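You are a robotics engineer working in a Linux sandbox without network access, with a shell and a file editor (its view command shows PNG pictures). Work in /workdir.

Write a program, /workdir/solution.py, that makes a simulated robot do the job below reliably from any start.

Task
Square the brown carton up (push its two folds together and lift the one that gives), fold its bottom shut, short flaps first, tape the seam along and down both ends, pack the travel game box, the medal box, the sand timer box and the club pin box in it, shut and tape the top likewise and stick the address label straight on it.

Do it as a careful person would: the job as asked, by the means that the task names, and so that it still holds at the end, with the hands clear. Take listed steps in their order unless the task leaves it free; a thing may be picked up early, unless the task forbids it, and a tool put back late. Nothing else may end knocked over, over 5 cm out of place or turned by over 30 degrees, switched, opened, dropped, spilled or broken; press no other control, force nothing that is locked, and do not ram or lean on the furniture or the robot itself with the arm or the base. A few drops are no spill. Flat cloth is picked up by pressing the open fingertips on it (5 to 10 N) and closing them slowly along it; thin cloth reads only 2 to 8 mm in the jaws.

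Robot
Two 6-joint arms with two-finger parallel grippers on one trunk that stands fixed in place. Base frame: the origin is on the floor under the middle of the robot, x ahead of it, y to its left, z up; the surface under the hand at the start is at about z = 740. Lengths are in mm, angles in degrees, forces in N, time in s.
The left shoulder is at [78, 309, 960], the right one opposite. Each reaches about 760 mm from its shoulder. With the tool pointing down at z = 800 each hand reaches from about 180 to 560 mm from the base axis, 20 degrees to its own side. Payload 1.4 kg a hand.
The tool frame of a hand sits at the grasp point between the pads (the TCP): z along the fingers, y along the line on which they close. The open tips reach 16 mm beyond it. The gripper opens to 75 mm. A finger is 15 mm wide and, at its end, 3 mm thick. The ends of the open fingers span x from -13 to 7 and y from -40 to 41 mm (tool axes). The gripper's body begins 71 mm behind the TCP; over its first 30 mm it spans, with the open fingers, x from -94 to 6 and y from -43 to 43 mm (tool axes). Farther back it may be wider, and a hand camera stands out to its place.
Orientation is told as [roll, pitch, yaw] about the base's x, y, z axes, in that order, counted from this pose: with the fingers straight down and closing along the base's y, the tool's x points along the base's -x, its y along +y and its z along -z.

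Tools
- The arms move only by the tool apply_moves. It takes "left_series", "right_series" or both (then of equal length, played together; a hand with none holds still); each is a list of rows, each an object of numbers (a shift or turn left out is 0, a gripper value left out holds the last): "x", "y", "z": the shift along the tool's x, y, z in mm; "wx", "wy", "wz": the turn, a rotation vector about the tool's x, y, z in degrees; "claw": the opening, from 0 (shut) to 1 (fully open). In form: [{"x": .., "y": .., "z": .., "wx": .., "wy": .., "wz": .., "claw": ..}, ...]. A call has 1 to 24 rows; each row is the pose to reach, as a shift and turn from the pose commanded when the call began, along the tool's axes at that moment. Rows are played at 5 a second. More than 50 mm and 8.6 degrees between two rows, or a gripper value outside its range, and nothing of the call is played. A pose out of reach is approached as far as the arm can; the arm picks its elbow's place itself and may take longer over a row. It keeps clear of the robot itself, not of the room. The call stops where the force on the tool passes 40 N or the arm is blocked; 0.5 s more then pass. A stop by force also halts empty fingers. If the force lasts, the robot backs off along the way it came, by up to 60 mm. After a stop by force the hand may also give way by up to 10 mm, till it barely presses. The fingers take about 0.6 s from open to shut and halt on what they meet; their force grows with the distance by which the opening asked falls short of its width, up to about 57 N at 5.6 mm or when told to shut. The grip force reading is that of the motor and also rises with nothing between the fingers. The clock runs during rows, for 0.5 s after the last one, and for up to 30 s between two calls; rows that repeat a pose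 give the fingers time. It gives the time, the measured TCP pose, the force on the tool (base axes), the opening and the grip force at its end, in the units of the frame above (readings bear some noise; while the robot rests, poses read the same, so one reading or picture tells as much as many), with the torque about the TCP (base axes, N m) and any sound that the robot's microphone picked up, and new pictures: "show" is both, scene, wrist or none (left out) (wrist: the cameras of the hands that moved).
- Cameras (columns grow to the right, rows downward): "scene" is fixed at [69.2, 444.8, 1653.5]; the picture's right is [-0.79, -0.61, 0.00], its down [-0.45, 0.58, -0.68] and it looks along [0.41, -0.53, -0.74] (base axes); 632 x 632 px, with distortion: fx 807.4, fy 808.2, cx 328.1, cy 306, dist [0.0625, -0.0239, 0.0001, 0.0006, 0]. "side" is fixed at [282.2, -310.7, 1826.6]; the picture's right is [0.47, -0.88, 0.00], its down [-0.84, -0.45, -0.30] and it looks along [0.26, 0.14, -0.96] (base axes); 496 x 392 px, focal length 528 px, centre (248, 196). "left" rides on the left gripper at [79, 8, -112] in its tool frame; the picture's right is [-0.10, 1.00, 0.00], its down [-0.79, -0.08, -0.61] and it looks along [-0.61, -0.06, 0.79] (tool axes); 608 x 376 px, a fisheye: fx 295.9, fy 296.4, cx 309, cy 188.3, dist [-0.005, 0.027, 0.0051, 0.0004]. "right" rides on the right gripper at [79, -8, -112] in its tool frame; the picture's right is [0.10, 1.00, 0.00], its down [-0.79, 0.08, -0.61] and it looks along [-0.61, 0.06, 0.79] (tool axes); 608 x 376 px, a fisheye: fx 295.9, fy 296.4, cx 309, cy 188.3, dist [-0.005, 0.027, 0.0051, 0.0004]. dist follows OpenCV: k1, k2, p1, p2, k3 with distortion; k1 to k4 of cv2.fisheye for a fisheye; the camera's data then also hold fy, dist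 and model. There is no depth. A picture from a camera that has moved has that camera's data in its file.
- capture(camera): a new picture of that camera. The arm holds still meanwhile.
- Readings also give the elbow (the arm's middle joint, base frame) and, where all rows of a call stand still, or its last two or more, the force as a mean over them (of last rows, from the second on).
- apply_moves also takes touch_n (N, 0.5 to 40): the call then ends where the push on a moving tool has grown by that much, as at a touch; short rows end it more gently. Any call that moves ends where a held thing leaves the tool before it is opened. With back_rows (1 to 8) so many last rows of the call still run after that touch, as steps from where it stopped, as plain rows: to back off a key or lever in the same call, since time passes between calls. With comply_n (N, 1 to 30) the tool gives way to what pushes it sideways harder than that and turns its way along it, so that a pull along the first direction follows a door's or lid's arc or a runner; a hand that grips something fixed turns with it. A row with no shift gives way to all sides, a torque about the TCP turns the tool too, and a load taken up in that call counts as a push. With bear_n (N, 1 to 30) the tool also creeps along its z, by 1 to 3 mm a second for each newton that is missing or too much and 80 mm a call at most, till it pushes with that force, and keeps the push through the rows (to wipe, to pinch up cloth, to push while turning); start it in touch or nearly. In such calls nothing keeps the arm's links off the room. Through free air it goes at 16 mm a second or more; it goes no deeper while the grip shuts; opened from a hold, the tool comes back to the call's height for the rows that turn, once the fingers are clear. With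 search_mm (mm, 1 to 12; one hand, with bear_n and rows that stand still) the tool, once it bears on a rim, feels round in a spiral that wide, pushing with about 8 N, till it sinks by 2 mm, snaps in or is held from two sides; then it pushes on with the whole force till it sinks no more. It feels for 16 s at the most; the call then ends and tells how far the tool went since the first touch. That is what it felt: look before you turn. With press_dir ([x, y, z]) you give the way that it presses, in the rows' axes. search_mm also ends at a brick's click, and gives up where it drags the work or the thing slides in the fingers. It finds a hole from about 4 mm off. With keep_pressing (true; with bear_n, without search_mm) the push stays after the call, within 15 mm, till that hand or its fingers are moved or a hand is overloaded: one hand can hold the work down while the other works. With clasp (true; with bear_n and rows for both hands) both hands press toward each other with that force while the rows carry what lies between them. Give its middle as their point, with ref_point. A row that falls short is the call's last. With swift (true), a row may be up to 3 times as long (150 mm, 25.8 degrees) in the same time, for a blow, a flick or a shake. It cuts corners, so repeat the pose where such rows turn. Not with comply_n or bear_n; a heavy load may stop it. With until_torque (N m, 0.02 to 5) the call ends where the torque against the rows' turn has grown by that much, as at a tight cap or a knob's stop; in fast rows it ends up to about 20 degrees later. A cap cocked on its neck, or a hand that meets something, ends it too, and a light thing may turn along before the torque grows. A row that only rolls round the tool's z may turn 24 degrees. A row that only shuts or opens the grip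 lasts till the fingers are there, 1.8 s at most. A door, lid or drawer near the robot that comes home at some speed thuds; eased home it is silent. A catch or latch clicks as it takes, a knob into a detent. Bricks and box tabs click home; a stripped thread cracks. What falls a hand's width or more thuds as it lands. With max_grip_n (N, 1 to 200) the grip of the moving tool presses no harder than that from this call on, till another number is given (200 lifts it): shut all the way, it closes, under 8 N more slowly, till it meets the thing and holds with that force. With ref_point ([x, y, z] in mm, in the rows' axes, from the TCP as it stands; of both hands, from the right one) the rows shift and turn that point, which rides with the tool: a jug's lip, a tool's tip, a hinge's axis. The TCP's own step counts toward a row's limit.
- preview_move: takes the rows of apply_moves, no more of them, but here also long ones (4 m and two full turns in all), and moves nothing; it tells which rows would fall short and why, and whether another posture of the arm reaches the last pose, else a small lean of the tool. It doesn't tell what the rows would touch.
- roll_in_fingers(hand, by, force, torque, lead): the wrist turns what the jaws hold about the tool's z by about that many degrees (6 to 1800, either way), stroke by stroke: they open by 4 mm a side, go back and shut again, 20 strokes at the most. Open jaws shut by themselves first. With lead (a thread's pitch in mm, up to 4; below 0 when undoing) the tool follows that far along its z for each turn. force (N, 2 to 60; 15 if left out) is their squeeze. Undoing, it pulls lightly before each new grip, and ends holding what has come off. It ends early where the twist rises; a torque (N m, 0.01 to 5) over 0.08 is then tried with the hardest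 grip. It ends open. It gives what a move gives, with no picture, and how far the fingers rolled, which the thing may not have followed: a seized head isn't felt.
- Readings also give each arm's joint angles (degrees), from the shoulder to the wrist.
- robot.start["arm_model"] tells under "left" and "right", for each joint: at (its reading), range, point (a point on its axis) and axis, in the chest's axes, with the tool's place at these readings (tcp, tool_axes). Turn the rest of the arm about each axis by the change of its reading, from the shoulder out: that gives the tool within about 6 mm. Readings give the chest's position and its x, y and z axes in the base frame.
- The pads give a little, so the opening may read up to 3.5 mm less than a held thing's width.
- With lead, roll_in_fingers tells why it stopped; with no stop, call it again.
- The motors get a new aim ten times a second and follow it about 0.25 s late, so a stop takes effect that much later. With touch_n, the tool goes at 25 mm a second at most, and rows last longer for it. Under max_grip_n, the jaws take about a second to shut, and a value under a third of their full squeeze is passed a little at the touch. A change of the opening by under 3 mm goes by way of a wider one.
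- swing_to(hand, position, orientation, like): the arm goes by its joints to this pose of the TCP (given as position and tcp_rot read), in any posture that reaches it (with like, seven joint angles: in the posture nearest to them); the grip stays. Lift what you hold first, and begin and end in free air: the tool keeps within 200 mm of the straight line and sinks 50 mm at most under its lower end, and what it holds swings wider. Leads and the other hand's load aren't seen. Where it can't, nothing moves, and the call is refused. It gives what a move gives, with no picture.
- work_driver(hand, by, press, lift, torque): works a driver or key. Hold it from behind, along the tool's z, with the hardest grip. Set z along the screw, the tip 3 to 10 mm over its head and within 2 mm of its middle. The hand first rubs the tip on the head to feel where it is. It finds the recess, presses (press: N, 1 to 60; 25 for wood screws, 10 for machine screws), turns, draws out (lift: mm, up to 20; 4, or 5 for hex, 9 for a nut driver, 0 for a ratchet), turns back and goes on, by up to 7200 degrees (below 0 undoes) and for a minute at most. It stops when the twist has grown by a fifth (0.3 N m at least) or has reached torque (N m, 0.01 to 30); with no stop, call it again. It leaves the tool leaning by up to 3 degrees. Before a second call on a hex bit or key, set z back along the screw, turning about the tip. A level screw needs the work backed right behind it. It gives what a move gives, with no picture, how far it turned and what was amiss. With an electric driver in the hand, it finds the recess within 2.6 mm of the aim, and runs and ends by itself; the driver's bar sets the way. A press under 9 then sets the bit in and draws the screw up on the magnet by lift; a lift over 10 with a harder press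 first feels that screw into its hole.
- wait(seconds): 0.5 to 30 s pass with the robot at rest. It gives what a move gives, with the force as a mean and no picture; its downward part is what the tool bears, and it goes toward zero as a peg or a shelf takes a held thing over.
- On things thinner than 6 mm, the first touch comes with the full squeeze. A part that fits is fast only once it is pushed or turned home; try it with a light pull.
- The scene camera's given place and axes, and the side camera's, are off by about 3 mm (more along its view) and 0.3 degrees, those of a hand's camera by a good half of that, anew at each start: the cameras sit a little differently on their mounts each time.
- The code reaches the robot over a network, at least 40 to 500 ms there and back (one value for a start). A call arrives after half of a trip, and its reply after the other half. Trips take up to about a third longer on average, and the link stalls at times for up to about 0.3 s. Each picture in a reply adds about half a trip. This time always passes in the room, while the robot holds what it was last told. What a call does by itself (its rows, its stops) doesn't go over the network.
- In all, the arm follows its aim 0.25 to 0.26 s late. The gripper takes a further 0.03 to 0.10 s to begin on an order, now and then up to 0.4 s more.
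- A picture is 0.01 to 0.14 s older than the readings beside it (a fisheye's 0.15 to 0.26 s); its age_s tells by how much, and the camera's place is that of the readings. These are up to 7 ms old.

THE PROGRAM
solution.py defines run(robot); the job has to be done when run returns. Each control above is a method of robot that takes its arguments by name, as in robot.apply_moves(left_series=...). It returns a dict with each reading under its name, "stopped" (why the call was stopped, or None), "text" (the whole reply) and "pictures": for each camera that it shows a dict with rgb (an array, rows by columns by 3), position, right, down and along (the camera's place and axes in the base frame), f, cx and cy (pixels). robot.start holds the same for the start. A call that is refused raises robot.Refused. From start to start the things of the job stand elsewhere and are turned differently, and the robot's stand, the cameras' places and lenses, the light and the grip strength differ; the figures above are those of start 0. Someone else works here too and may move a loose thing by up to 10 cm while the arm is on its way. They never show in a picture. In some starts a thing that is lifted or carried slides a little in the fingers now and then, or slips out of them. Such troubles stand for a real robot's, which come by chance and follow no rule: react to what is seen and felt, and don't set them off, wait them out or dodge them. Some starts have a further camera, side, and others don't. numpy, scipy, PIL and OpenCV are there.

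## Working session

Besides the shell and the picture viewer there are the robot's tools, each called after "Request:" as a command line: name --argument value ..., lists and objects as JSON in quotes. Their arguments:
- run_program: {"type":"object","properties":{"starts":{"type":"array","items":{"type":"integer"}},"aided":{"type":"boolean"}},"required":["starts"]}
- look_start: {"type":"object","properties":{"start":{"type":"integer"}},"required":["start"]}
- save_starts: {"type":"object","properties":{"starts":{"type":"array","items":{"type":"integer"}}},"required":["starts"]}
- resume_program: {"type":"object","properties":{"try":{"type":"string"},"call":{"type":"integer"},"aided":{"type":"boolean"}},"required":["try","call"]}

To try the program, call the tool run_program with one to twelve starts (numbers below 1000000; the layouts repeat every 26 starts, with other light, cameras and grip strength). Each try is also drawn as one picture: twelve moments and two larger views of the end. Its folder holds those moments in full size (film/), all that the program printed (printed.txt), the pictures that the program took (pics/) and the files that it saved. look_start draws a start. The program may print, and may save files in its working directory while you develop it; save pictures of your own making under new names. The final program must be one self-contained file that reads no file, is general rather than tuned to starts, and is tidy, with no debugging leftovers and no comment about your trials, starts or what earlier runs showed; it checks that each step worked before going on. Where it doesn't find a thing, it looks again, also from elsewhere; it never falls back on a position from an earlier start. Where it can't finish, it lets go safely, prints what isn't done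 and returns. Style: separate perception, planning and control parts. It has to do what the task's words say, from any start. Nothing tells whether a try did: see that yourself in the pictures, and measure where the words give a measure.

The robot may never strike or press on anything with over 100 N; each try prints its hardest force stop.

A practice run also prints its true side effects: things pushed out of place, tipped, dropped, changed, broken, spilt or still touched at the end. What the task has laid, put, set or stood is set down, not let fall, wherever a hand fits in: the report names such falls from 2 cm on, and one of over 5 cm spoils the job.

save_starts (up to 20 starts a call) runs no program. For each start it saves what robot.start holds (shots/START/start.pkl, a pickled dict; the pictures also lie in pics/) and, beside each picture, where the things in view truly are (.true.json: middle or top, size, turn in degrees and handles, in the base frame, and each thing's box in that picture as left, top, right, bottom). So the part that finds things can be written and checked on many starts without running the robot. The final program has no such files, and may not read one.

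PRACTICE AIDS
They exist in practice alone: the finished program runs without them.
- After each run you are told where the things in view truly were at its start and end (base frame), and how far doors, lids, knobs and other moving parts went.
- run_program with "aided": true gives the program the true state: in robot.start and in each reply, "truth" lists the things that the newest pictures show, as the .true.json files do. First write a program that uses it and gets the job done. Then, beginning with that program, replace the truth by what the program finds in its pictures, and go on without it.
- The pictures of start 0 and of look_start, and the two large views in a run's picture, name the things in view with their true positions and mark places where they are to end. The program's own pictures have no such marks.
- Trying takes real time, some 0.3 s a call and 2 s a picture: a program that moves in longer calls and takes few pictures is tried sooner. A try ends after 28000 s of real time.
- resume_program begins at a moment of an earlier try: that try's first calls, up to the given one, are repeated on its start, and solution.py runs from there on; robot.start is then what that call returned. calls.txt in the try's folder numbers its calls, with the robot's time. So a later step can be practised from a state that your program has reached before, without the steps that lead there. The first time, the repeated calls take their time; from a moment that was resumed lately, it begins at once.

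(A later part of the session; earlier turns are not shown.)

Request:
run_program --starts '[27,30,32,37]' --aided true

```text
start 27: the program ran to its end; ended at 656 s after 379 calls; force stops 0; side effects: prize carton back bottom is still touched; prize carton front bottom is still touched; picture: runs/054_start27/film.png
truly, at the start (base frame, mm): brown carton middle [360.0, -188.0, 742.0], turned -89.0 degrees; travel game box middle [500.0, 101.0, 757.0], turned -171.0 degrees; brown carton inside top [316.0, -189.0, 818.0], turned -89.0 degrees; medal box middle [473.0, 218.0, 753.0], turned -105.0 degrees; sand timer box middle [291.0, 223.0, 757.0], turned 99.0 degrees; club pin box middle [322.0, 82.0, 752.0], turned -174.0 degrees; address label middle [611.0, 100.0, 815.0], turned -88.0 degrees; brown carton left wall middle [360.0, -153.0, 748.0], turned to 2.0 degrees (shut 90.0, open 0.0); brown carton left bottom flap middle [275.0, -155.0, 748.0], turned to 0.0 degrees (shut 90.0, open 0.0); brown carton left top flap middle [445.0, -151.0, 748.0], turned to 0.0 degrees (shut 90.0, open 0.0); brown carton front bottom flap middle [272.0, -190.0, 742.0], turned to 0.0 degrees (shut 90.0, open 0.0); brown carton front top flap middle [449.0, -186.0, 742.0], turned to 0.0 degrees (shut 90.0, open 0.0); brown carton back wall middle [364.0, -338.0, 751.0], turned to 178.0 degrees (shut 90.0, open 0.0); brown carton back bottom flap middle [275.0, -340.0, 751.0], turned to 0.0 degrees (shut 90.0, open 0.0); brown carton back top flap middle [453.0, -335.0, 751.0], turned to 0.0 degrees (shut 90.0, open 0.0); label feeder middle [646.0, 101.0, 777.0], turned -88.0 degrees
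truly, at the end (base frame, mm): brown carton middle [335.0, -203.0, 866.0], turned -57.0 degrees; travel game box middle [500.0, 101.0, 757.0], turned -171.0 degrees; brown carton inside top [399.0, -161.0, 911.0], turned -57.0 degrees; medal box middle [473.0, 218.0, 753.0], turned -105.0 degrees; sand timer box middle [291.0, 223.0, 757.0], turned 99.0 degrees; club pin box middle [322.0, 82.0, 752.0], turned -174.0 degrees; address label middle [611.0, 100.0, 815.0], turned -88.0 degrees; brown carton left bottom flap middle [359.0, -102.0, 907.0], turned to 98.9 degrees (shut 90.0, open 0.0); brown carton front bottom flap middle [364.0, -184.0, 933.0], turned to 66.1 degrees (shut 90.0, open 0.0); brown carton back bottom flap middle [438.0, -143.0, 934.0], turned to 63.4 degrees (shut 90.0, open 0.0); brown carton left wall middle [340.0, -70.0, 866.0], turned to 87.4 degrees (shut 90.0, open 0.0); brown carton back wall middle [467.0, -124.0, 866.0], turned to 92.6 degrees (shut 90.0, open 0.0); brown carton right bottom flap middle [443.0, -225.0, 907.0], turned to 99.4 degrees (shut 90.0, open 0.0); brown carton left top flap middle [340.0, -70.0, 782.0], turned to -0.0 degrees (shut 90.0, open 0.0); brown carton right wall middle [462.0, -257.0, 866.0], turned to 87.4 degrees (shut 90.0, open 0.0); brown carton front top flap middle [335.0, -203.0, 778.0], turned to 0.3 degrees (shut 90.0, open 0.0)
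truly, parts that move: brown carton left wall turns from 90 (shut) to 0 (open) degrees: 2 at the start, 2 to 135 on the way, 87.4 at the end; brown carton left bottom flap turns from 90 (shut) to 0 (open) degrees: 0 at the start, 0 to 163 on the way, 98.9 at the end; brown carton left top flap turns from 90 (shut) to 0 (open) degrees: 0 at the start, 0 to 0 on the way, -0 at the end; brown carton front bottom flap turns from 90 (shut) to 0 (open) degrees: 0 at the start, -19.7 to 90.5 on the way, 66.1 at the end; brown carton front top flap turns from 90 (shut) to 0 (open) degrees: 0 at the start, -2.1 to 4.3 on the way, 0.3 at the end; brown carton back wall turns from 90 (shut) to 0 (open) degrees: 178 at the start, 45 to 178 on the way, 92.6 at the end; brown carton back bottom flap turns from 90 (shut) to 0 (open) degrees: 0 at the start, -29.6 to 90.5 on the way, 63.4 at the end; brown carton back top flap turns from 90 (shut) to 0 (open) degrees: 0 at the start, -1.4 to 9.2 on the way, 2 at the end
FAILED tape the bottom

start 30: the program ran to its end; ended at 876 s after 542 calls; force stops 0; side effects: prize carton back bottom is still touched; prize gun is still touched; picture: runs/054_start30/film.png
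truly, at the start (base frame, mm): brown carton middle [421.0, -206.0, 742.0], turned -9.0 degrees; travel game box middle [501.0, 105.0, 757.0], turned -81.0 degrees; brown carton inside top [414.0, -250.0, 818.0], turned -9.0 degrees; medal box middle [407.0, 8.0, 753.0], turned -93.0 degrees; sand timer box middle [375.0, 100.0, 757.0], turned -91.0 degrees; club pin box middle [328.0, -12.0, 752.0], turned -16.0 degrees; address label middle [589.0, 47.0, 815.0], turned -87.0 degrees; brown carton left wall middle [387.0, -200.0, 748.0], turned to 2.0 degrees (shut 90.0, open 0.0); brown carton left bottom flap middle [373.0, -284.0, 748.0], turned to 0.0 degrees (shut 90.0, open 0.0); brown carton front bottom flap middle [407.0, -293.0, 742.0], turned to 0.0 degrees (shut 90.0, open 0.0); brown carton left top flap middle [400.0, -116.0, 748.0], turned to 0.0 degrees (shut 90.0, open 0.0); brown carton front top flap middle [436.0, -118.0, 742.0], turned to 0.0 degrees (shut 90.0, open 0.0); brown carton back wall middle [569.0, -230.0, 751.0], turned to 178.0 degrees (shut 90.0, open 0.0); brown carton back bottom flap middle [555.0, -317.0, 751.0], turned to 0.0 degrees (shut 90.0, open 0.0); brown carton back top flap middle [584.0, -142.0, 751.0], turned to 0.0 degrees (shut 90.0, open 0.0); brown carton right top flap middle [618.0, -152.0, 744.0], turned to -0.0 degrees (shut 90.0, open 0.0)
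truly, at the end (base frame, mm): brown carton middle [327.0, -189.0, 866.0], turned -56.0 degrees; travel game box middle [450.0, 174.0, 757.0], turned -61.0 degrees; brown carton inside top [391.0, -146.0, 911.0], turned -56.0 degrees; medal box middle [323.0, 199.0, 753.0], turned -121.0 degrees; sand timer box middle [357.0, 273.0, 757.0], turned -31.0 degrees; club pin box middle [378.0, 124.0, 752.0], turned -30.0 degrees; address label middle [589.0, 47.0, 815.0], turned -87.0 degrees; brown carton back bottom flap middle [427.0, -130.0, 917.0], turned to 90.5 degrees (shut 90.0, open 0.0); brown carton back wall middle [458.0, -109.0, 866.0], turned to 92.6 degrees (shut 90.0, open 0.0); brown carton left bottom flap middle [350.0, -89.0, 909.0], turned to 96.7 degrees (shut 90.0, open 0.0); red tape gun middle [296.0, -10.0, 1034.0], turned -55.0 degrees; brown carton front bottom flap middle [359.0, -168.0, 917.0], turned to 90.5 degrees (shut 90.0, open 0.0); brown carton left wall middle [331.0, -56.0, 866.0], turned to 87.4 degrees (shut 90.0, open 0.0); brown carton right bottom flap middle [435.0, -210.0, 907.0], turned to 98.7 degrees (shut 90.0, open 0.0); brown carton back top flap middle [456.0, -111.0, 778.0], turned to 4.0 degrees (shut 90.0, open 0.0); brown carton right wall middle [455.0, -242.0, 866.0], turned to 87.4 degrees (shut 90.0, open 0.0)
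truly, parts that move: brown carton left wall turns from 90 (shut) to 0 (open) degrees: 2 at the start, 2 to 135 on the way, 87.4 at the end; brown carton left bottom flap turns from 90 (shut) to 0 (open) degrees: 0 at the start, 0 to 160.7 on the way, 96.7 at the end; brown carton front bottom flap turns from 90 (shut) to 0 (open) degrees: 0 at the start, -16.5 to 90.5 on the way, 90.5 at the end; brown carton left top flap turns from 90 (shut) to 0 (open) degrees: 0 at the start, 0 to 0.4 on the way, 0.2 at the end; brown carton front top flap turns from 90 (shut) to 0 (open) degrees: 0 at the start, -0.4 to 5.6 on the way, 0.7 at the end; brown carton back wall turns from 90 (shut) to 0 (open) degrees: 178 at the start, 45 to 178 on the way, 92.6 at the end; brown carton back bottom flap turns from 90 (shut) to 0 (open) degrees: 0 at the start, -29.9 to 90.5 on the way, 90.5 at the end; brown carton back top flap turns from 90 (shut) to 0 (open) degrees: 0 at the start, -1.2 to 4 on the way, 4 at the end
FAILED tape the bottom

start 32: the program ran to its end; ended at 432 s after 208 calls; force stops 0; side effects: prize carton left bottom is still touched; picture: runs/054_start32/film.png
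truly, at the start (base frame, mm): brown carton middle [459.0, -178.0, 742.0], turned -101.0 degrees; travel game box middle [531.0, 16.0, 757.0], turned -95.0 degrees; brown carton inside top [416.0, -170.0, 818.0], turned -101.0 degrees; medal box middle [450.0, 52.0, 753.0], turned -78.0 degrees; sand timer box middle [372.0, 162.0, 757.0], turned 75.0 degrees; club pin box middle [537.0, 144.0, 752.0], turned 99.0 degrees; address label middle [625.0, 115.0, 815.0], turned -74.0 degrees; brown carton left bottom flap middle [383.0, -128.0, 748.0], turned to 0.0 degrees (shut 90.0, open 0.0); brown carton front bottom flap middle [372.0, -162.0, 742.0], turned to 0.0 degrees (shut 90.0, open 0.0); brown carton back bottom flap middle [344.0, -309.0, 751.0], turned to 0.0 degrees (shut 90.0, open 0.0); brown carton left wall middle [466.0, -144.0, 748.0], turned to 2.0 degrees (shut 90.0, open 0.0); brown carton right bottom flap middle [341.0, -344.0, 744.0], turned to -0.0 degrees (shut 90.0, open 0.0); brown carton back wall middle [431.0, -326.0, 751.0], turned to 178.0 degrees (shut 90.0, open 0.0); brown carton left top flap middle [549.0, -160.0, 748.0], turned to 0.0 degrees (shut 90.0, open 0.0); brown carton right wall middle [425.0, -360.0, 744.0], turned to 2.0 degrees (shut 90.0, open 0.0); brown carton front top flap middle [547.0, -195.0, 742.0], turned to 0.0 degrees (shut 90.0, open 0.0)
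truly, at the end (base frame, mm): brown carton middle [374.0, -239.0, 868.0], turned -53.0 degrees; travel game box middle [442.0, 245.0, 757.0], turned -30.0 degrees; brown carton inside top [435.0, -192.0, 913.0], turned -53.0 degrees; medal box middle [460.0, 128.0, 753.0], turned -90.0 degrees; sand timer box middle [372.0, 162.0, 757.0], turned 75.0 degrees; club pin box middle [537.0, 144.0, 752.0], turned 99.0 degrees; address label middle [625.0, 115.0, 815.0], turned -74.0 degrees; brown carton left bottom flap middle [378.0, -122.0, 952.0], turned to -2.3 degrees (shut 90.0, open 0.0); brown carton left wall middle [380.0, -125.0, 867.0], turned to 71.3 degrees (shut 90.0, open 0.0); brown carton front bottom flap middle [374.0, -238.0, 957.0], turned to 1.1 degrees (shut 90.0, open 0.0); brown carton back bottom flap middle [518.0, -188.0, 958.0], turned to -0.5 degrees (shut 90.0, open 0.0); brown carton back wall middle [519.0, -189.0, 870.0], turned to 108.7 degrees (shut 90.0, open 0.0); brown carton left top flap middle [381.0, -126.0, 782.0], turned to 0.8 degrees (shut 90.0, open 0.0); brown carton right bottom flap middle [512.0, -302.0, 955.0], turned to 1.1 degrees (shut 90.0, open 0.0); brown carton front top flap middle [376.0, -240.0, 779.0], turned to 0.5 degrees (shut 90.0, open 0.0); brown carton right wall middle [514.0, -303.0, 871.0], turned to 71.3 degrees (shut 90.0, open 0.0)
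truly, parts that move: brown carton left bottom flap turns from 90 (shut) to 0 (open) degrees: 0 at the start, -2.3 to 4.2 on the way, -2.3 at the end; brown carton front bottom flap turns from 90 (shut) to 0 (open) degrees: 0 at the start, -0.7 to 1.9 on the way, 1.1 at the end; brown carton back bottom flap turns from 90 (shut) to 0 (open) degrees: 0 at the start, -0.5 to 0 on the way, -0.5 at the end; brown carton left wall turns from 90 (shut) to 0 (open) degrees: 2 at the start, 2 to 135 on the way, 71.3 at the end; brown carton right bottom flap turns from 90 (shut) to 0 (open) degrees: -0 at the start, -0 to 11.7 on the way, 1.1 at the end; brown carton back wall turns from 90 (shut) to 0 (open) degrees: 178 at the start, 45 to 178 on the way, 108.7 at the end; brown carton left top flap turns from 90 (shut) to 0 (open) degrees: 0 at the start, 0 to 0.9 on the way, 0.8 at the end; brown carton right wall turns from 90 (shut) to 0 (open) degrees: 2 at the start, 2 to 135 on the way, 71.3 at the end
FAILED fold the short flaps of the bottom

start 37: the program ran to its end; ended at 796 s after 474 calls; force stops 0; side effects: prize gun is still touched; picture: runs/054_start37/film.png
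truly, at the start (base frame, mm): brown carton middle [485.0, -135.0, 742.0], turned -90.0 degrees; travel game box middle [506.0, 54.0, 757.0], turned 152.0 degrees; brown carton inside top [440.0, -135.0, 818.0], turned -90.0 degrees; medal box middle [658.0, -40.0, 753.0], turned -140.0 degrees; sand timer box middle [354.0, 153.0, 757.0], turned -110.0 degrees; club pin box middle [526.0, 227.0, 752.0], turned -94.0 degrees; address label middle [626.0, 120.0, 815.0], turned -90.0 degrees; brown carton front bottom flap middle [396.0, -135.0, 742.0], turned to 0.0 degrees (shut 90.0, open 0.0); brown carton left bottom flap middle [400.0, -100.0, 748.0], turned to 0.0 degrees (shut 90.0, open 0.0); brown carton back bottom flap middle [396.0, -285.0, 751.0], turned to 0.0 degrees (shut 90.0, open 0.0); brown carton left wall middle [485.0, -100.0, 748.0], turned to 2.0 degrees (shut 90.0, open 0.0); brown carton back wall middle [485.0, -285.0, 751.0], turned to 178.0 degrees (shut 90.0, open 0.0); brown carton left top flap middle [570.0, -100.0, 748.0], turned to 0.0 degrees (shut 90.0, open 0.0); brown carton front top flap middle [574.0, -135.0, 742.0], turned to 0.0 degrees (shut 90.0, open 0.0); brown carton back top flap middle [574.0, -285.0, 751.0], turned to 0.0 degrees (shut 90.0, open 0.0); red tape gun middle [514.0, -536.0, 769.0], turned 10.0 degrees
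truly, at the end (base frame, mm): brown carton middle [353.0, -212.0, 866.0], turned -57.0 degrees; travel game box middle [381.0, 252.0, 757.0], turned 151.0 degrees; brown carton inside top [417.0, -170.0, 911.0], turned -57.0 degrees; medal box middle [658.0, -40.0, 753.0], turned -140.0 degrees; sand timer box middle [354.0, 153.0, 757.0], turned -110.0 degrees; club pin box middle [526.0, 227.0, 752.0], turned -94.0 degrees; address label middle [626.0, 120.0, 815.0], turned -90.0 degrees; brown carton back bottom flap middle [453.0, -155.0, 917.0], turned to 90.4 degrees (shut 90.0, open 0.0); brown carton back wall middle [486.0, -134.0, 866.0], turned to 92.6 degrees (shut 90.0, open 0.0); red tape gun middle [389.0, -129.0, 1069.0], turned 114.0 degrees; brown carton left bottom flap middle [378.0, -112.0, 910.0], turned to 95.5 degrees (shut 90.0, open 0.0); brown carton front bottom flap middle [385.0, -191.0, 917.0], turned to 90.4 degrees (shut 90.0, open 0.0); brown carton left wall middle [359.0, -79.0, 866.0], turned to 87.4 degrees (shut 90.0, open 0.0); brown carton right bottom flap middle [461.0, -234.0, 908.0], turned to 98.4 degrees (shut 90.0, open 0.0); brown carton back top flap middle [485.0, -134.0, 778.0], turned to 0.4 degrees (shut 90.0, open 0.0); brown carton right wall middle [480.0, -267.0, 866.0], turned to 87.4 degrees (shut 90.0, open 0.0)
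truly, parts that move: brown carton front bottom flap turns from 90 (shut) to 0 (open) degrees: 0 at the start, -20.5 to 90.5 on the way, 90.4 at the end; brown carton left bottom flap turns from 90 (shut) to 0 (open) degrees: 0 at the start, 0 to 162.8 on the way, 95.5 at the end; brown carton back bottom flap turns from 90 (shut) to 0 (open) degrees: 0 at the start, -22.5 to 90.4 on the way, 90.4 at the end; brown carton left wall turns from 90 (shut) to 0 (open) degrees: 2 at the start, 2 to 135 on the way, 87.4 at the end; brown carton back wall turns from 90 (shut) to 0 (open) degrees: 178 at the start, 45 to 178 on the way, 92.6 at the end; brown carton left top flap turns from 90 (shut) to 0 (open) degrees: 0 at the start, 0 to 0 on the way, -0 at the end; brown carton front top flap turns from 90 (shut) to 0 (open) degrees: 0 at the start, -0.7 to 7.3 on the way, 1.6 at the end; brown carton back top flap turns from 90 (shut) to 0 (open) degrees: 0 at the start, -0.7 to 2.7 on the way, 0.4 at the end
FAILED tape the bottom
```

```bash
cd /workdir; for s in 27 30 37; do echo "### $s"; grep -E '==|TROUBLE|FAILED|done, cpu' runs/054_start$s/log.txt | cut -c1-210 | sed "s/{.*//"; done; echo; cat D.out
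```

```text
### 27
[0] == 0 find the things t=0
[25]    done, cpu 12 wall 108 
[25] == 1 square the carton up t=45
[50]    done, cpu 4 wall 275 
[50] == 2 stand it bottom up t=138
[85]    done, cpu 5 wall 364 
[85] == 3 fold the short flaps of the bottom t=188
[130] TROUBLE fold_short_flaps:2431 > fold:2389 a flap does not stay folded
[215] TROUBLE fold_short_flaps:2431 > fold:2387 > observe:2083 the carton is not where it was
[297]    done, cpu 30 wall 972 
[297] == 4 fold the long flaps of the bottom t=536
[344]    done, cpu 3 wall 1118 
[344] == 5 tape the bottom t=613
[379] TROUBLE tape:2458 > servo:1948 > move:1940 > play:1905 > send:1923 stopped in row 2 (left hand): the arm was blocked (hand on something outside); the commanded pose is now the measured one
[379] FAILED attempt:2597 AssertionError()
### 30
[0] == 0 find the things t=0
[25]    done, cpu 12 wall 109 
[25] == 1 square the carton up t=46
[178]    done, cpu 12 wall 533 
[178] == 2 stand it bottom up t=292
[213]    done, cpu 4 wall 615 
[213] == 3 fold the short flaps of the bottom t=342
[259] TROUBLE fold_short_flaps:2431 > fold:2389 a flap does not stay folded
[344] TROUBLE fold_short_flaps:2431 > fold:2387 > observe:2083 the carton is not where it was
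[425]    done, cpu 30 wall 1211 
[425] == 4 fold the long flaps of the bottom t=688
[472]    done, cpu 4 wall 1353 
[472] == 5 tape the bottom t=768
[542] TROUBLE tape:2467 > lay_tape:2503 > stroke:2479 > servo:1948 > move:1940 > play:1905 > send:1923 a row was out of reach
[542] FAILED attempt:2597 AssertionError()
### 37
[0] == 0 find the things t=0
[25]    done, cpu 12 wall 103 
[25] == 1 square the carton up t=46
[103]    done, cpu 7 wall 384 
[103] == 2 stand it bottom up t=212
[137]    done, cpu 4 wall 472 
[137] == 3 fold the short flaps of the bottom t=258
[181] TROUBLE fold_short_flaps:2431 > fold:2389 a flap does not stay folded
[274] TROUBLE fold_short_flaps:2431 > fold:2387 > observe:2083 the carton is not where it was
[362]    done, cpu 30 wall 1091 
[362] == 4 fold the long flaps of the bottom t=615
[410]    done, cpu 3 wall 1231 
[410] == 5 tape the bottom t=696
[474] TROUBLE tape:2467 > lay_tape:2502 > move:1940 > play:1905 > send:1923 stopped in row 9 (left hand): the arm was blocked (hand on something outside); the commanded pose is now the measured one
[474] FAILED attempt:2597 AssertionError()

 0 (440,-170, -57)(440,-170, -95) clL S(533,-298, -92)(513,-278, -88) D taR taR FAIL [tape the bottom] ("a pose is out of the left arm's reach") tape>lay_tape>move>play>play>commands:79 | 211 calls 68 pics 499s cpu 8
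 1 (410,-170, -90) D taR taR S(410,-170, -57)(410,-170, -90) D trL trR meL meR saL saR clR taR taR | 517 calls 179 pics 1133s cpu 20
 2 (410,-170, -85) trL meL D taR taR S(410,-170, -57)(410,-170, -85) FAIL [turn it over] ('the left hand has no room or no reach') turn>roll>planned>__init__>choose:65 | 242 calls 81 pics 547s cpu 8
 3 (410,-170, -90) trL meL S(454,-189, -91)(394,-229, -91) D taR taR S(410,-170, -57)(410,-170, -90) FAIL [turn it over] ('the left hand has no room or no reach') turn>roll>planned>__init__>choose:65 | 250 calls 87 pics 575s cpu 10
 4 (410,-170, -90) trL meL saL clL S(495,-218, -9)(395,-218, -82) D taR taR S(410,-170, -57)(410,-170, -90) D trL trR meL meR saL saR clL clR taR taR | 588 calls 205 pics 1264s cpu 24
 5 (410,-170, -90) trL FAIL [square the carton up] ('the right hand has no reach') square>lay_out>clear>parking>transfer>plan:49 | 13 calls 4 pics 21s cpu 2
 6 (410,-170, -90) trL meL D taR taR S(410,-170, -57)(410,-170, -90) D trL trR meL meR saL saR clL clR taR taR | 556 calls 191 pics 1220s cpu 22
 7 (410,-170, -90) trL meL S(411,-194, -88)(431,-194, -82) D taR taR S(410,-170, -57)(410,-170, -90) D trL trR meL meR saL saR clL clR taR taR FAIL [stick the label on] ('the right arm finds no free way') label>watch>travel>route:60 | 532 calls 187 pics 1136s 
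 8 (410,-170, -90) FAIL [square the carton up] ('the right hand has no reach') square>lay_out>clear>parking>transfer>plan:49 | 2 calls 0 pics 4s cpu 2
 9 (440,-170, -57)(440,-170, -95) meL clL S(535,-260, -90)(515,-240, -88) D taR taR FAIL [tape the bottom] ("a pose is out of the left arm's reach") tape>lay_tape>move>play>play>commands:79 | 224 calls 72 pics 518s cpu 8
10 (410,-170, -90) trL clL S(491,-333, -74)(451,-313, -88) D FAIL [tape the bottom] ('the right hand has no reach') tape>ready_gun>turning_gun>transfer>plan:49 | 173 calls 60 pics 407s cpu 7
11 (410,-170, -90) trL S(485,-210, -90)(465,-190, -88) D taR taR S(410,-170, -57)(410,-170, -90) D trL trR meR meR saL saR clL clR taR taR | 550 calls 193 pics 1204s cpu 20
12 (410,-170, -90) trL clR S(440,-278, -75)(420,-278, -82) D taR S(410,-170, -57)(410,-170, -90) FAIL [turn it over] ('the left hand has no room or no reach') turn>roll>planned>__init__>choose:65 | 240 calls 83 pics 561s cpu 8
13 (410,-170, -90) trL meL clR D taR S(410,-170, -57)(410,-170, -90) FAIL [turn it over] ('the left hand has no room or no reach') turn>roll>planned>__init__>choose:65 | 247 calls 81 pics 573s cpu 8
14 (410,-170, -90) meL clL S(435,-210, -90)(415,-190, -88) D taR taR S(410,-170, -57)(410,-170, -90) FAIL [turn it over] ('the left hand has no room or no reach') turn>roll>planned>__init__>choose:65 | 247 calls 87 pics 560s cpu 9
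15 (410,-170, -90) trL saL D taR taR S(410,-170, -57)(410,-170, -90) FAIL [turn it over] ('the left hand has no room or no reach') turn>roll>planned>__init__>choose:65 | 244 calls 81 pics 558s cpu 7
16 (410,-170, -90) trL saL D taR taR S(410,-170, -57)(410,-170, -90) FAIL [turn it over] ('the left hand has no room or no reach') turn>roll>planned>__init__>choose:65 | 242 calls 81 pics 557s cpu 8
17 (410,-170, -90) trL meL clL S(496,-333, -77)(476,-293, -88) D taR S(410,-170, -57)(410,-170, -90) FAIL [turn it over] ('the left hand has no room or no reach') turn>roll>planned>__init__>choose:65 | 251 calls 87 pics 580s cpu 8
18 (410,-200, -90) trL meR saL S(531,-318, -73)(431,-278, -82) FAIL [square the carton up] ('the left hand has no room or no reach') square>lay_out>slide>slide>__init__>choose:65 | 37 calls 12 pics 66s cpu 4
19 (410,-200, -85) trL meR S(385,-260, -90)(365,-240, -88) D taR taR S(410,-170, -57)(410,-200, -85) D trL trR meL meR saR clL clR taR taR | 559 calls 193 pics 1246s cpu 36
20 (410,-170, -90) trL meL D taR taR S(410,-170, -57)(410,-170, -90) FAIL [turn it over] ('the left hand has no room or no reach') turn>roll>planned>__init__>choose:65 | 242 calls 81 pics 551s cpu 8
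21 None FAIL [square the carton up] ('there is no room to turn the carton') square>lay_out>turning_place>plan:220 | 2 calls 0 pics 4s cpu 0
22 (410,-170, -90) trL clL S(421,-269, -49)(421,-249, -82) D taR taR S(410,-170, -57)(410,-170, -90) FAIL [turn it over] ('the left hand has no room or no reach') turn>roll>planned>__init__>choose:65 | 251 calls 87 pics 566s cpu 8
23 (410,-170, -90) FAIL [square the carton up] ('there is no room to square the carton') square>lay_out>squaring_place:257 | 2 calls 0 pics 4s cpu 3
24 (410,-170, -90) FAIL [square the carton up] ('the right hand has no reach') square>lay_out>clear>parking>transfer>plan:49 | 2 calls 0 pics 4s cpu 2
25 (410,-170, -90) trL saL S(515,-229, -70)(435,-149, -82) D taR taR S(410,-170, -57)(410,-170, -90) D trL trR meL meR saL saR clL clR taR taR FAIL [stick the label on] ('the right arm finds no free way') label>watch>travel>route:60 | 535 calls 187 pics 1147s 
```

View /workdir/runs/054_start37/film.png

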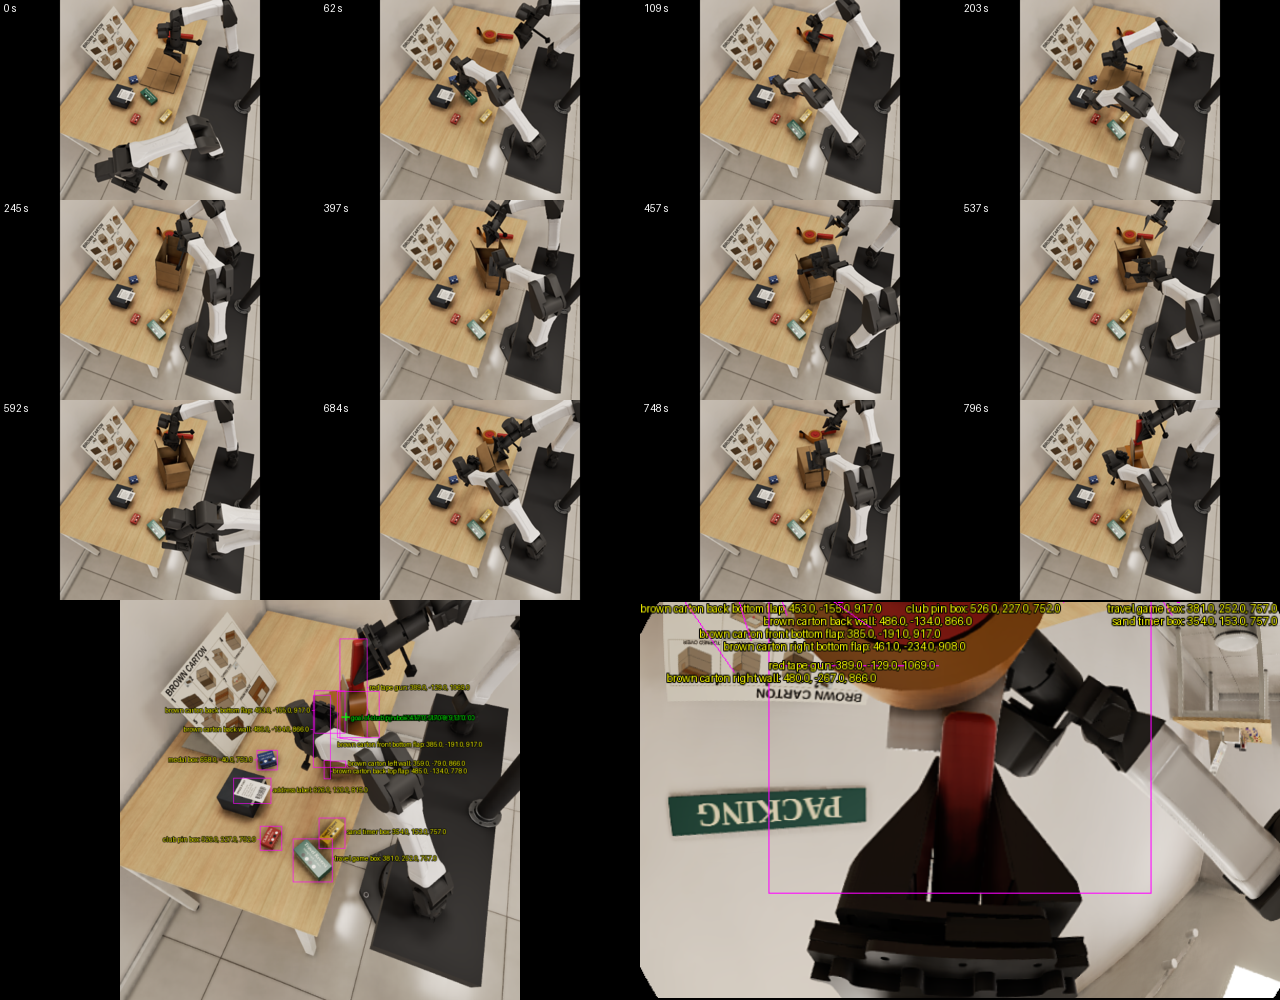

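```bash
cd /workdir; sed 's/array//g; s/  */ /g' runs/054_start27/log.txt | awk -F'[][]' '$2>=26 && $2<=220' | grep -v 'done, cpu' | cut -c1-170 | awk 'NR<=125'
```

```text
[30] locate 1.3 [ 364.1 -267. 746.1] -88.6 support 0.92/290 tint 1.00 {}
[30] truth [ 362. -263. 746.5] -89.0 fbf0 ftf0 kbf0 ktf0 kw178 lbf0 ltf0 lw2 rbf0 rw2
[30] learnt [ 363.6 -267.7 746.1] -88.7 0.92 []
[32] rise [np.float64(-2.3), np.float64(-2.0)] {'right': (np.float64(0.0), np.float64(-1.0)), 'left': (np.float64(-10.0), np.float64(-1.0))}
[38] square 0 (([ 0.2, 0.7, -1.6]), ([ 0.4, -10.8, -3.4])) (([-1.1, -5.7, 0.8]), ([-0.6, 9.5, -3.5]))
[39] backed (([-0.6, -2.1, 1.8]), ([-0.3, 0.2, -2.2])) (([-2.7, 3.1, -1.7]), ([-0.5, 1.3, -5.2]))
[41] over [ -1.6 2.7 -11.3] [ 0.1 0.4 -7.2]
[50] locate 1.3 [ 360. -199. 818.5] -88.6 support 0.91/427 tint 1.00 {'skew': 92}
[50] locate 1.3 [ 359.1 -192.3 817.8] -89.0 support 0.74/406 tint 0.99 {'skew': 85}
[50] truth [ 356.5 -198. 818.5] -89.0 fbf0 kbf0 ktf0 kw88 lbf0 ltf0 lw92 rbf0 rtf0 rw92
[50] learnt [ 359.8 -199.6 818.5] -88.6 0.93 [92]
[50] == 2 stand it bottom up t=138
[57] locate 1.3 [ 362. -200.6 818.5] -88.8 support 0.88/354 tint 1.00 {'skew': 93}
[57] truth [ 356.5 -198. 818.5] -89.0 fbf0 kbf0 kw88 lbf0 ltf0 lw92 rbf0 rtf0 rw92
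[57] learnt [ 362.3 -201. 818.5] -88.7 0.88 []
[59] clasp [([-0.5, 0.6, -0.6, 0. , 0.7, 0.7, 0.9, 0.4, -0.4]), ([-0.2, -0.9, -0.2, -0.4, -0.1, 0.9, -0.9, 0.3, -0.4])] (([ 2.5, 4.3, -1.3]), ([ 0.3, -4.9, -0.2])) (([ 0.
[61] roll 2 [ 3.1 4. -3. ] [-0.5 -2.8 -2.4] [ 362.3 -201. 838.4] [ 355.5 -198. 839.5] -88.0 kbf0 ktf0 kw91 lbf0 ltf0 lw89 rbf0 rtf0 rw89
[64] roll 8 [ 0.3 2.7 -0.7] [ 0.5 -2.6 -0.4] [ 386.1 -185.5 904.2] [ 379.5 -184.5 901.5] -90.0 fbf0 kbf0 kw90 lbf0 ltf0 lw90 rbf0 rtf0 rw90
[67] roll 14 [-0.9 2.6 -0.2] [ 0.9 -3.1 0.8] [ 410. -170. 885.5] [ 402. -168. 882.] -91.0 fbf0 kbf0 kw90 lbf0 ltf0 lw90 rbf0 rtf0 rw90
[71] locate 1.3 [ 406.8 -170.5 865.5] -91.5 support 0.96/334 tint 1.00 {'skew': 92}
[71] locate 1.3 [ 367.7 -161.1 815.6] -86.4 support 0.37/327 tint 0.90 {'skew': 105}
[71] locate 1.3 [ 411.7 -147.4 815.6] -88.5 support 0.37/329 tint 0.99 {'skew': 108}
[71] truth [ 401.5 -168. 866. ] -91.0 fbf0 kbf0 kw90 lbf0 ltf0 lw90 rbf0 rtf0 rw90
[71] learnt [ 407.1 -170.4 865.5] -91.5 0.94 [92]
[75] locate 1.3 [ 406.2 -170.6 865.5] -91.4 support 0.93/282 tint 1.00 {'skew': 92}
[75] truth [ 401.5 -168. 866. ] -91.0 fbf0 kbf0 ktf0 kw90 lbf0 lw90 rbf0 rtf0 rw90
[75] learnt [ 406.3 -170.8 865.5] -91.4 0.94 []
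[85] locate 1.3 [ 414.1 -173.1 865.5] -58.1 support 0.85/344 tint 1.00 {'skew': 87}
[85] locate 1.3 [ 401. -173.7 865.5] -96.8 support 0.28/361 tint 0.99 {'skew': 92}
[85] truth [ 407. -171. 866.] -57.0 fbf0 ftf0 kbf0 kw95 lbf0 lw85 rbf0 rtf0 rw85
[85] learnt [ 412.5 -174.5 865.5] -57.7 0.86 [87]
[85] == 3 fold the short flaps of the bottom t=188
[90] locate 1.3 [ 410.9 -172.3 865.5] -57.7 support 0.92/241 tint 1.00 {'skew': 87, 'left': 3, 'right': -1}
[90] truth [ 407. -171. 866.] -57.0 fbf0 kbf0 kw95 lbf0 ltf0 lw85 rbf0 rtf0 rw85
[90] learnt [ 411. -172.2 865.5] -57.6 0.93 [1, -2]
[94] fold 6 (([-2.9, 4. , -4.6]), ([ 1.3, -2.1, -0.2])) (([ 3.9, -2.4, 0.6]), ([-0.9, 2.1, -0.2]))
[95] fold 13 (([-2.3, 5.1, -4.8]), ([ 1.2, -1.9, 0.2])) (([ 0. , -1.7, 0.3]), ([-1.7, 2.5, -0.5]))
[96] fold 20 (([-0.7, 2.9, -3.7]), ([ 0.9, -1.2, 0.4])) (([-2.6, 1.5, 0.4]), ([-2.2, 2.6, -1. ]))
[97] fold 27 (([-0. , 2. , -3.3]), ([ 1.1, -1.2, -0. ])) (([1. , 0.9, 5.2]), ([-2.2, 1.9, -0.1]))
[98] fold 38 (([-0.4, 1.9, -2.6]), ([ 0.5, -0.2, 0.1])) (([-4.5, 3.4, 0. ]), ([-2. , 2.4, -1.5]))
[99] fold 49 (([3.1, 0.4, 0.8]), ([0.2, 0.8, 0.9])) (([-5.4, 4. , 3. ]), ([-2.6, 1.8, -1. ]))
[100] fold 60 (([-1.3, -3.1, 3. ]), ([0.2, 0.2, 0.2])) (([12.6, -2.8, 6.3]), ([ 0.1, -0. , 0.3]))
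[101] fold 71 (([ 0.5, -4.1, 4.9]), ([-0.3, 0.8, 0.5])) (([1.7, 2.8, 2.9]), ([ 0.2, 0.2, -0.2]))
[102] fold 82 (([ 0.2, -6.8, 7.6]), ([-0.3, 0.2, 0.1])) (([-4.8, 4.1, 1.8]), ([ 0.2, 0.2, -0.7]))
[103] fold 93 (([ 2. , -3.9, 3.4]), ([ 0.6, -0.8, -1.1])) (([-2.9, 4.6, 6.8]), ([ 0. , -0.3, 0.2]))
[104] fold 100 (([ 2.2, -1.2, 2. ]), ([ 0.4, -0.4, -0.4])) (([-3.5, 4.7, 1.4]), ([-0.2, 0.3, -0.9]))
[106] [ 451.5 -124.5 866. ] -26.0 fbf2 ftf0 kbf-1 kw114 lbf1 ltf0 lw66 rbf1 rw66
[111] fold 9 (([-4.2, 6.2, -8.9]), ([ 0.2, -0.6, -0.1])) (([ 6.5, -8.4, -4.3]), ([-0.4, -0.5, 0.4]))
[112] fold 16 (([-1.9, 4.3, -5.4]), ([ 0.8, -1.4, -1. ])) (([ 4.6, -6.8, -1.1]), ([-0.5, -1. , 1. ]))
[113] fold 23 (([ 0.8, -0.9, 2. ]), ([ 0.4, -0.8, -1. ])) (([ 0.5, -1.7, -0.8]), ([-0.2, -1. , 1. ]))
[114] fold 34 (([ 3.5, -4.8, 10.9]), ([ 0.1, -0.3, -0.5])) (([-0.8, 0.3, -0.8]), ([ 0.1, -1.1, 0.8]))
[115] fold 45 (([ 4.3, -6.9, 13.2]), ([ 0.1, -0.3, -0.5])) (([-1.1, 2.2, 1.1]), ([ 0.2, -0.9, 0.6]))
[116] fold 56 (([ 4. , -6.2, 12. ]), ([-0.4, 0.3, 0.2])) (([-2.4, 2.7, 2.1]), ([-0.2, -1.1, 0.5]))
[117] fold 67 (([ 3. , -5.2, 9.1]), ([-0.1, 0. , -0.5])) (([-3.5, 4.8, 1.3]), ([ 0.2, -0.5, -0.2]))
[118] fold 78 (([ 6.1, -8.3, 12.6]), ([-0.3, 0.5, 0.4])) (([-4.1, 4.6, 1.6]), ([ 0. , -0.7, 0.1]))
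[119] fold 89 (([ 5.1, -7.4, 11.8]), ([-0.5, 0.7, 0.6])) (([-3.4, 5.4, 0.8]), ([ 0.1, -0.4, -0.1]))
[120] fold 100 (([ 2.8, -5.4, 12.4]), ([-0.5, 0.4, 0.1])) (([-1.4, 3.3, 0.8]), ([ 0.5, 0.2, -0.7]))
[121] fold 100 (([ 1.2, -2.9, 14.4]), ([-0.9, 1.1, 0.9])) (([-1.4, 1. , -0.3]), ([ 0.5, 0.2, -0.7]))
[123] [ 507.5 -183. 866. ] -23.0 fbf1 ftf0 kbf-1 kw109 lbf3 ltf0 lw71 rbf1 rw71
[130] locate 1.3 [ 420.1 -163.7 865.5] -63.5 support 0.24/532 tint 0.98 {'skew': 87, 'right': 57, 'left': 57}
[130] locate 1.0 [ 521.7 -196.4 865.5] -20.7 support 0.91/434 tint 1.00 {'skew': 72, 'left': 3, 'right': -2}
[130] truth [ 517.5 -195.5 866. ] -21.0 fbf1 ftf0 kbf-1 ktf0 kw108 lbf1 ltf0 lw72 rbf1
[130] learnt [ 522.3 -196.6 865.5] -20.7 0.93 [2, -1]
[130] TROUBLE fold_short_flaps:2431 > fold:2389 a flap does not stay folded
[139] locate 1.3 [ 522.5 -196.1 865.5] -20.9 support 0.91/603 tint 1.00 {'skew': 72, 'near': 1, 'right': 1, 'far': 0, 'left': 2}
[139] truth [ 517.5 -195.5 866. ] -21.0 fbf1 ftf0 kbf-1 kw108 lbf1 ltf0 lw72 rbf1 rw72
[139] learnt [ 522.5 -196.2 865.5] -20.7 0.90 [72, 1, 1, 0, 2]
[144] locate 1.3 [ 521.8 -195.4 865.5] -20.5 support 0.92/442 tint 0.99 {'skew': 71}
[144] truth [ 517.5 -195.5 866. ] -21.0 fbf1 ftf0 kbf-1 kw108 lbf1 ltf0 lw72 rbf1 rw72
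[144] learnt [ 521.9 -195.4 865.5] -20.4 0.91 []
[154] locate 1.3 [ 412.3 -180.3 865.5] -58.4 support 0.97/346 tint 0.96 {'skew': 73}
[154] locate 1.3 [ 488. -178.4 865.5] -15.2 support 0.38/338 tint 0.87 {'skew': 88}
[154] truth [ 407. -181. 866.] -59.0 fbf1 ftf0 kbf-1 kw106 lbf1 ltf0 lw74 rbf1 rw74
[154] learnt [ 412.2 -180.4 865.5] -58.4 0.95 [73]
[159] locate 1.3 [ 412.1 -180.6 865.5] -58.5 support 0.86/215 tint 1.00 {'skew': 75, 'left': 2, 'right': 2}
[159] truth [ 407. -181. 866.] -59.0 fbf1 kbf-1 kw106 lbf1 ltf0 lw74 rbf1 rtf0 rw74
[159] learnt [ 412.3 -180.5 865.5] -58.5 0.84 [2, 1]
[163] fold 9 (([-1.6, 4.7, -4.6]), ([ 0.9, -2.1, -0.3])) (([ 1.2, -1.9, -0. ]), ([-0.5, 2.4, -0.4]))
[164] fold 16 (([-2.3, 4.6, -3.8]), ([ 0.5, -1.6, 0.4])) (([0.4, 0.8, 3.3]), ([-1. , 3.5, -0.9]))
[165] fold 23 (([-0.3, 2.6, -3.5]), ([ 0.2, -0.9, 0.9])) (([-4.6, 2.1, 1.7]), ([-1.8, 3.2, -0.8]))
[166] fold 34 (([-0.6, 1.4, -2.6]), ([ 0.2, -0.6, 0.5])) (([-7.5, 6.5, -1.6]), ([-2.7, 4. , -2.2]))
[167] fold 34 (([-1.1, 0.5, -2.2]), ([ 0.3, -1. , 0.1])) (([-6.9, 4.6, -2.2]), ([-3. , 4.7, -2.9]))
[168] fold 34 (([-1. , 0.5, -2.9]), ([ 0.5, -1.4, -0.4])) (([-4.9, 3.6, -2. ]), ([-3.4, 5.1, -3.2]))
[169] fold 45 (([ 0.1, -1.4, -0.3]), ([ 1. , -2.3, -1.8])) (([-7.1, 5.4, -1.4]), ([-3. , 5.9, -5. ]))
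[170] fold 45 (([ 0.8, -0.9, -0.3]), ([ 1.1, -2.4, -1.9])) (([-6.8, 5.1, -2.1]), ([-3.2, 6.8, -5.7]))
[171] fold 45 (([ 0.4, -0.5, -0.9]), ([ 1.2, -2.6, -2.1])) (([-6.5, 3.7, -1.7]), ([-4. , 6.9, -5.5]))
[172] fold 56 (([ 1. , -1.2, 0.1]), ([ 0.9, -1.9, -1.6])) (([-9.2, 3.7, -5.9]), ([-3.4, 7.5, -8. ]))
[173] fold 56 (([ 0.3, -1.7, 0.1]), ([ 1. , -2.4, -2.1])) (([-9.5, 0.7, -4.4]), ([-2.8, 7.8, -8.5]))
[174] fold 67 (([-1.3, -3.7, 1.2]), ([ 1.2, -3.3, -3.2])) (([-16.6, 2.7, -10.6]), ([ -2.2, 8.6, -12.2]))
[175] fold 67 (([-0.9, -3.2, 0.8]), ([ 1.5, -4.5, -4.4])) (([-16.3, -2.2, -7.3]), ([ -2. , 8.1, -11.9]))
[176] fold 67 (([-0.8, -3. , 1.2]), ([ 1.8, -5.4, -5.2])) (([-16.1, -2.2, -6.3]), ([ -1.5, 8. , -12.3]))
[177] fold 67 (([-0.7, -2.2, 1. ]), ([ 2. , -6.1, -5.9])) (([-16. , -2.7, -6. ]), ([ -1.9, 7.2, -11.5]))
[178] fold 67 (([-1. , -2.5, 0.9]), ([ 2.2, -6.9, -6.2])) (([-15.9, -2.6, -5.5]), ([ -2.3, 6.5, -10.9]))
[179] fold 78 (([-0.2, -1.9, 1.7]), ([ 2. , -6.5, -5.9])) (([-18.4, 0.5, -12.6]), ([ -0.6, 7.9, -15.6]))
[180] fold 78 (([-0.3, -2.2, 1.6]), ([ 2.1, -6.9, -6.3])) (([-17.9, 0.2, -12.2]), ([ -0.5, 8. , -15.8]))
[181] fold 78 (([-0.4, -1.9, 1.6]), ([ 2. , -7.1, -5.9])) (([-17.7, -0.6, -12.2]), ([ -0.7, 7.8, -15.5]))
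[182] fold 78 (([ 0.1, -2.1, 1.9]), ([ 1.9, -7.1, -5.9])) (([-17.7, -0.6, -12.2]), ([ -0.8, 7.6, -15.3]))
[183] fold 78 (([ 1. , -1.3, 1.9]), ([ 1.8, -6.8, -5.3])) (([-17.6, -0.8, -10.8]), ([ -0.9, 7.3, -15. ]))
[184] fold 78 (([ 0.5, -0.9, 1.4]), ([ 1.8, -6.9, -5.3])) (([-16.8, -0.9, -10.2]), ([ -1.1, 7. , -14.6]))
[186] [ 412.5 -166. 866. ] -52.0 fbf-1 kbf-30 ktf3 kw112 lbf8 ltf0 lw68 rbf57 rtf0 rw68
[191] fold 10 (([ 1.6, 2. , -1.8]), ([ 1. , -2.7, -0.6])) (([ 2.5, -3.1, -1. ]), ([-0.9, 1.4, 0.7]))
[192] fold 17 (([ 1.1, 1.2, -1.5]), ([ 1.4, -3.7, -1.4])) (([-1.5, -1.9, -0.8]), ([-1.8, 1.6, 1.3]))
[193] fold 24 (([ 0.8, 0.5, -3.6]), ([ 1.5, -3.7, -2.4])) (([-2.8, 0.9, -0.7]), ([-2. , 1.7, 1.2]))
[194] fold 35 (([ 1.4, -1.4, -0.2]), ([ 1.8, -4.2, -3.1])) (([-3.7, 2. , -1.2]), ([-2.2, 1.6, 1. ]))
[195] fold 46 (([-0.2, -3.8, 1.9]), ([ 1.3, -3.8, -3.6])) (([-3.7, 5.3, -0.4]), ([-1.6, 2.7, -0.2]))
[196] fold 57 (([-2.2, -3.4, -3.7]), ([ 1.7, -5.3, -5.1])) (([-4.2, 9.5, 3.2]), ([-1.9, 4. , -0.3]))
[197] fold 68 (([-4.9, -1. , -8.9]), ([ 2.6, -7.6, -8.1])) (([-6.4, 12.7, 3.7]), ([-2.2, 5.3, -0.1]))
[198] fold 68 (([-5.1, 0.6, -8.1]), ([ 3.4, -9.8, -9.9])) (([-7. , 12.2, 3.4]), ([-2.6, 7.2, -0.5]))
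[199] fold 68 (([-4.8, 0.7, -7. ]), ([ 4.4, -12.2, -11.8])) (([-6. , 11.5, 4. ]), ([-2.8, 8.7, -0.3]))
[200] fold 79 (([ -3. , 2.3, -12.9]), ([ 4.9, -13.2, -12.5])) (([-3.9, 12.7, 3.1]), ([-2.7, 8.5, 0.1]))
[201] fold 79 (([ -2.7, 2.4, -12.9]), ([ 5. , -13.4, -12.9])) (([-1.9, 13.7, 3.1]), ([-3.5, 8.2, 1.3]))
[202] fold 79 (([ -2.6, 1.5, -11.9]), ([ 4.2, -11.8, -12.7])) (([-0.6, 13. , 3.2]), ([-4.3, 7.4, 2.8]))
[203] fold 79 (([ -2.2, 1.6, -12.1]), ([ 3.3, -10.2, -12. ])) (([ 1.2, 12.7, 2.6]), ([-4.4, 7.3, 3.1]))
[204] fold 79 (([14.3, -3.6, 22.3]), ([ 0.6, -2.4, -6.2])) (([ 19.7, -21.3, -11.9]), ([-2.1, 0.4, 2.1]))
[205] fold 90 (([12.2, -5.2, 20.9]), ([ 0.8, -1.4, -5. ])) (([ 11.6, -12.9, -8.5]), ([-0.7, -1.4, 1.5]))
[206] fold 100 (([10. , -3.8, 14.6]), ([ 0.7, 0.3, -3.3])) (([ 2.8, -2.7, -2.2]), ([-0.5, -0.9, 1.1]))
[208] [ 390.5 -163. 866. ] -57.0 fbf-6 kbf-15 kw89 lbf113 ltf0 lw91 rbf32 rtf0 rw91
[215] locate 1.3 [ 404.8 -184. 865.5] -59.3 support 0.42/492 tint 0.91 {'skew': 76, 'right': 48, 'left': 60}
[215] locate 1.0 [ 408.1 -142.4 865.5] -56.6 support 0.43/553 tint 0.98 {'skew': 73, 'right': 21, 'left': 58}
[215] truth [ 391.5 -163.5 866. ] -57.0 fbf-6 kbf-15 ktf0 kw89 lbf67 ltf0 lw91 rbf32 rw91
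[215] TROUBLE fold_short_flaps:2431 > fold:2387 > observe:2083 the carton is not where it was
```

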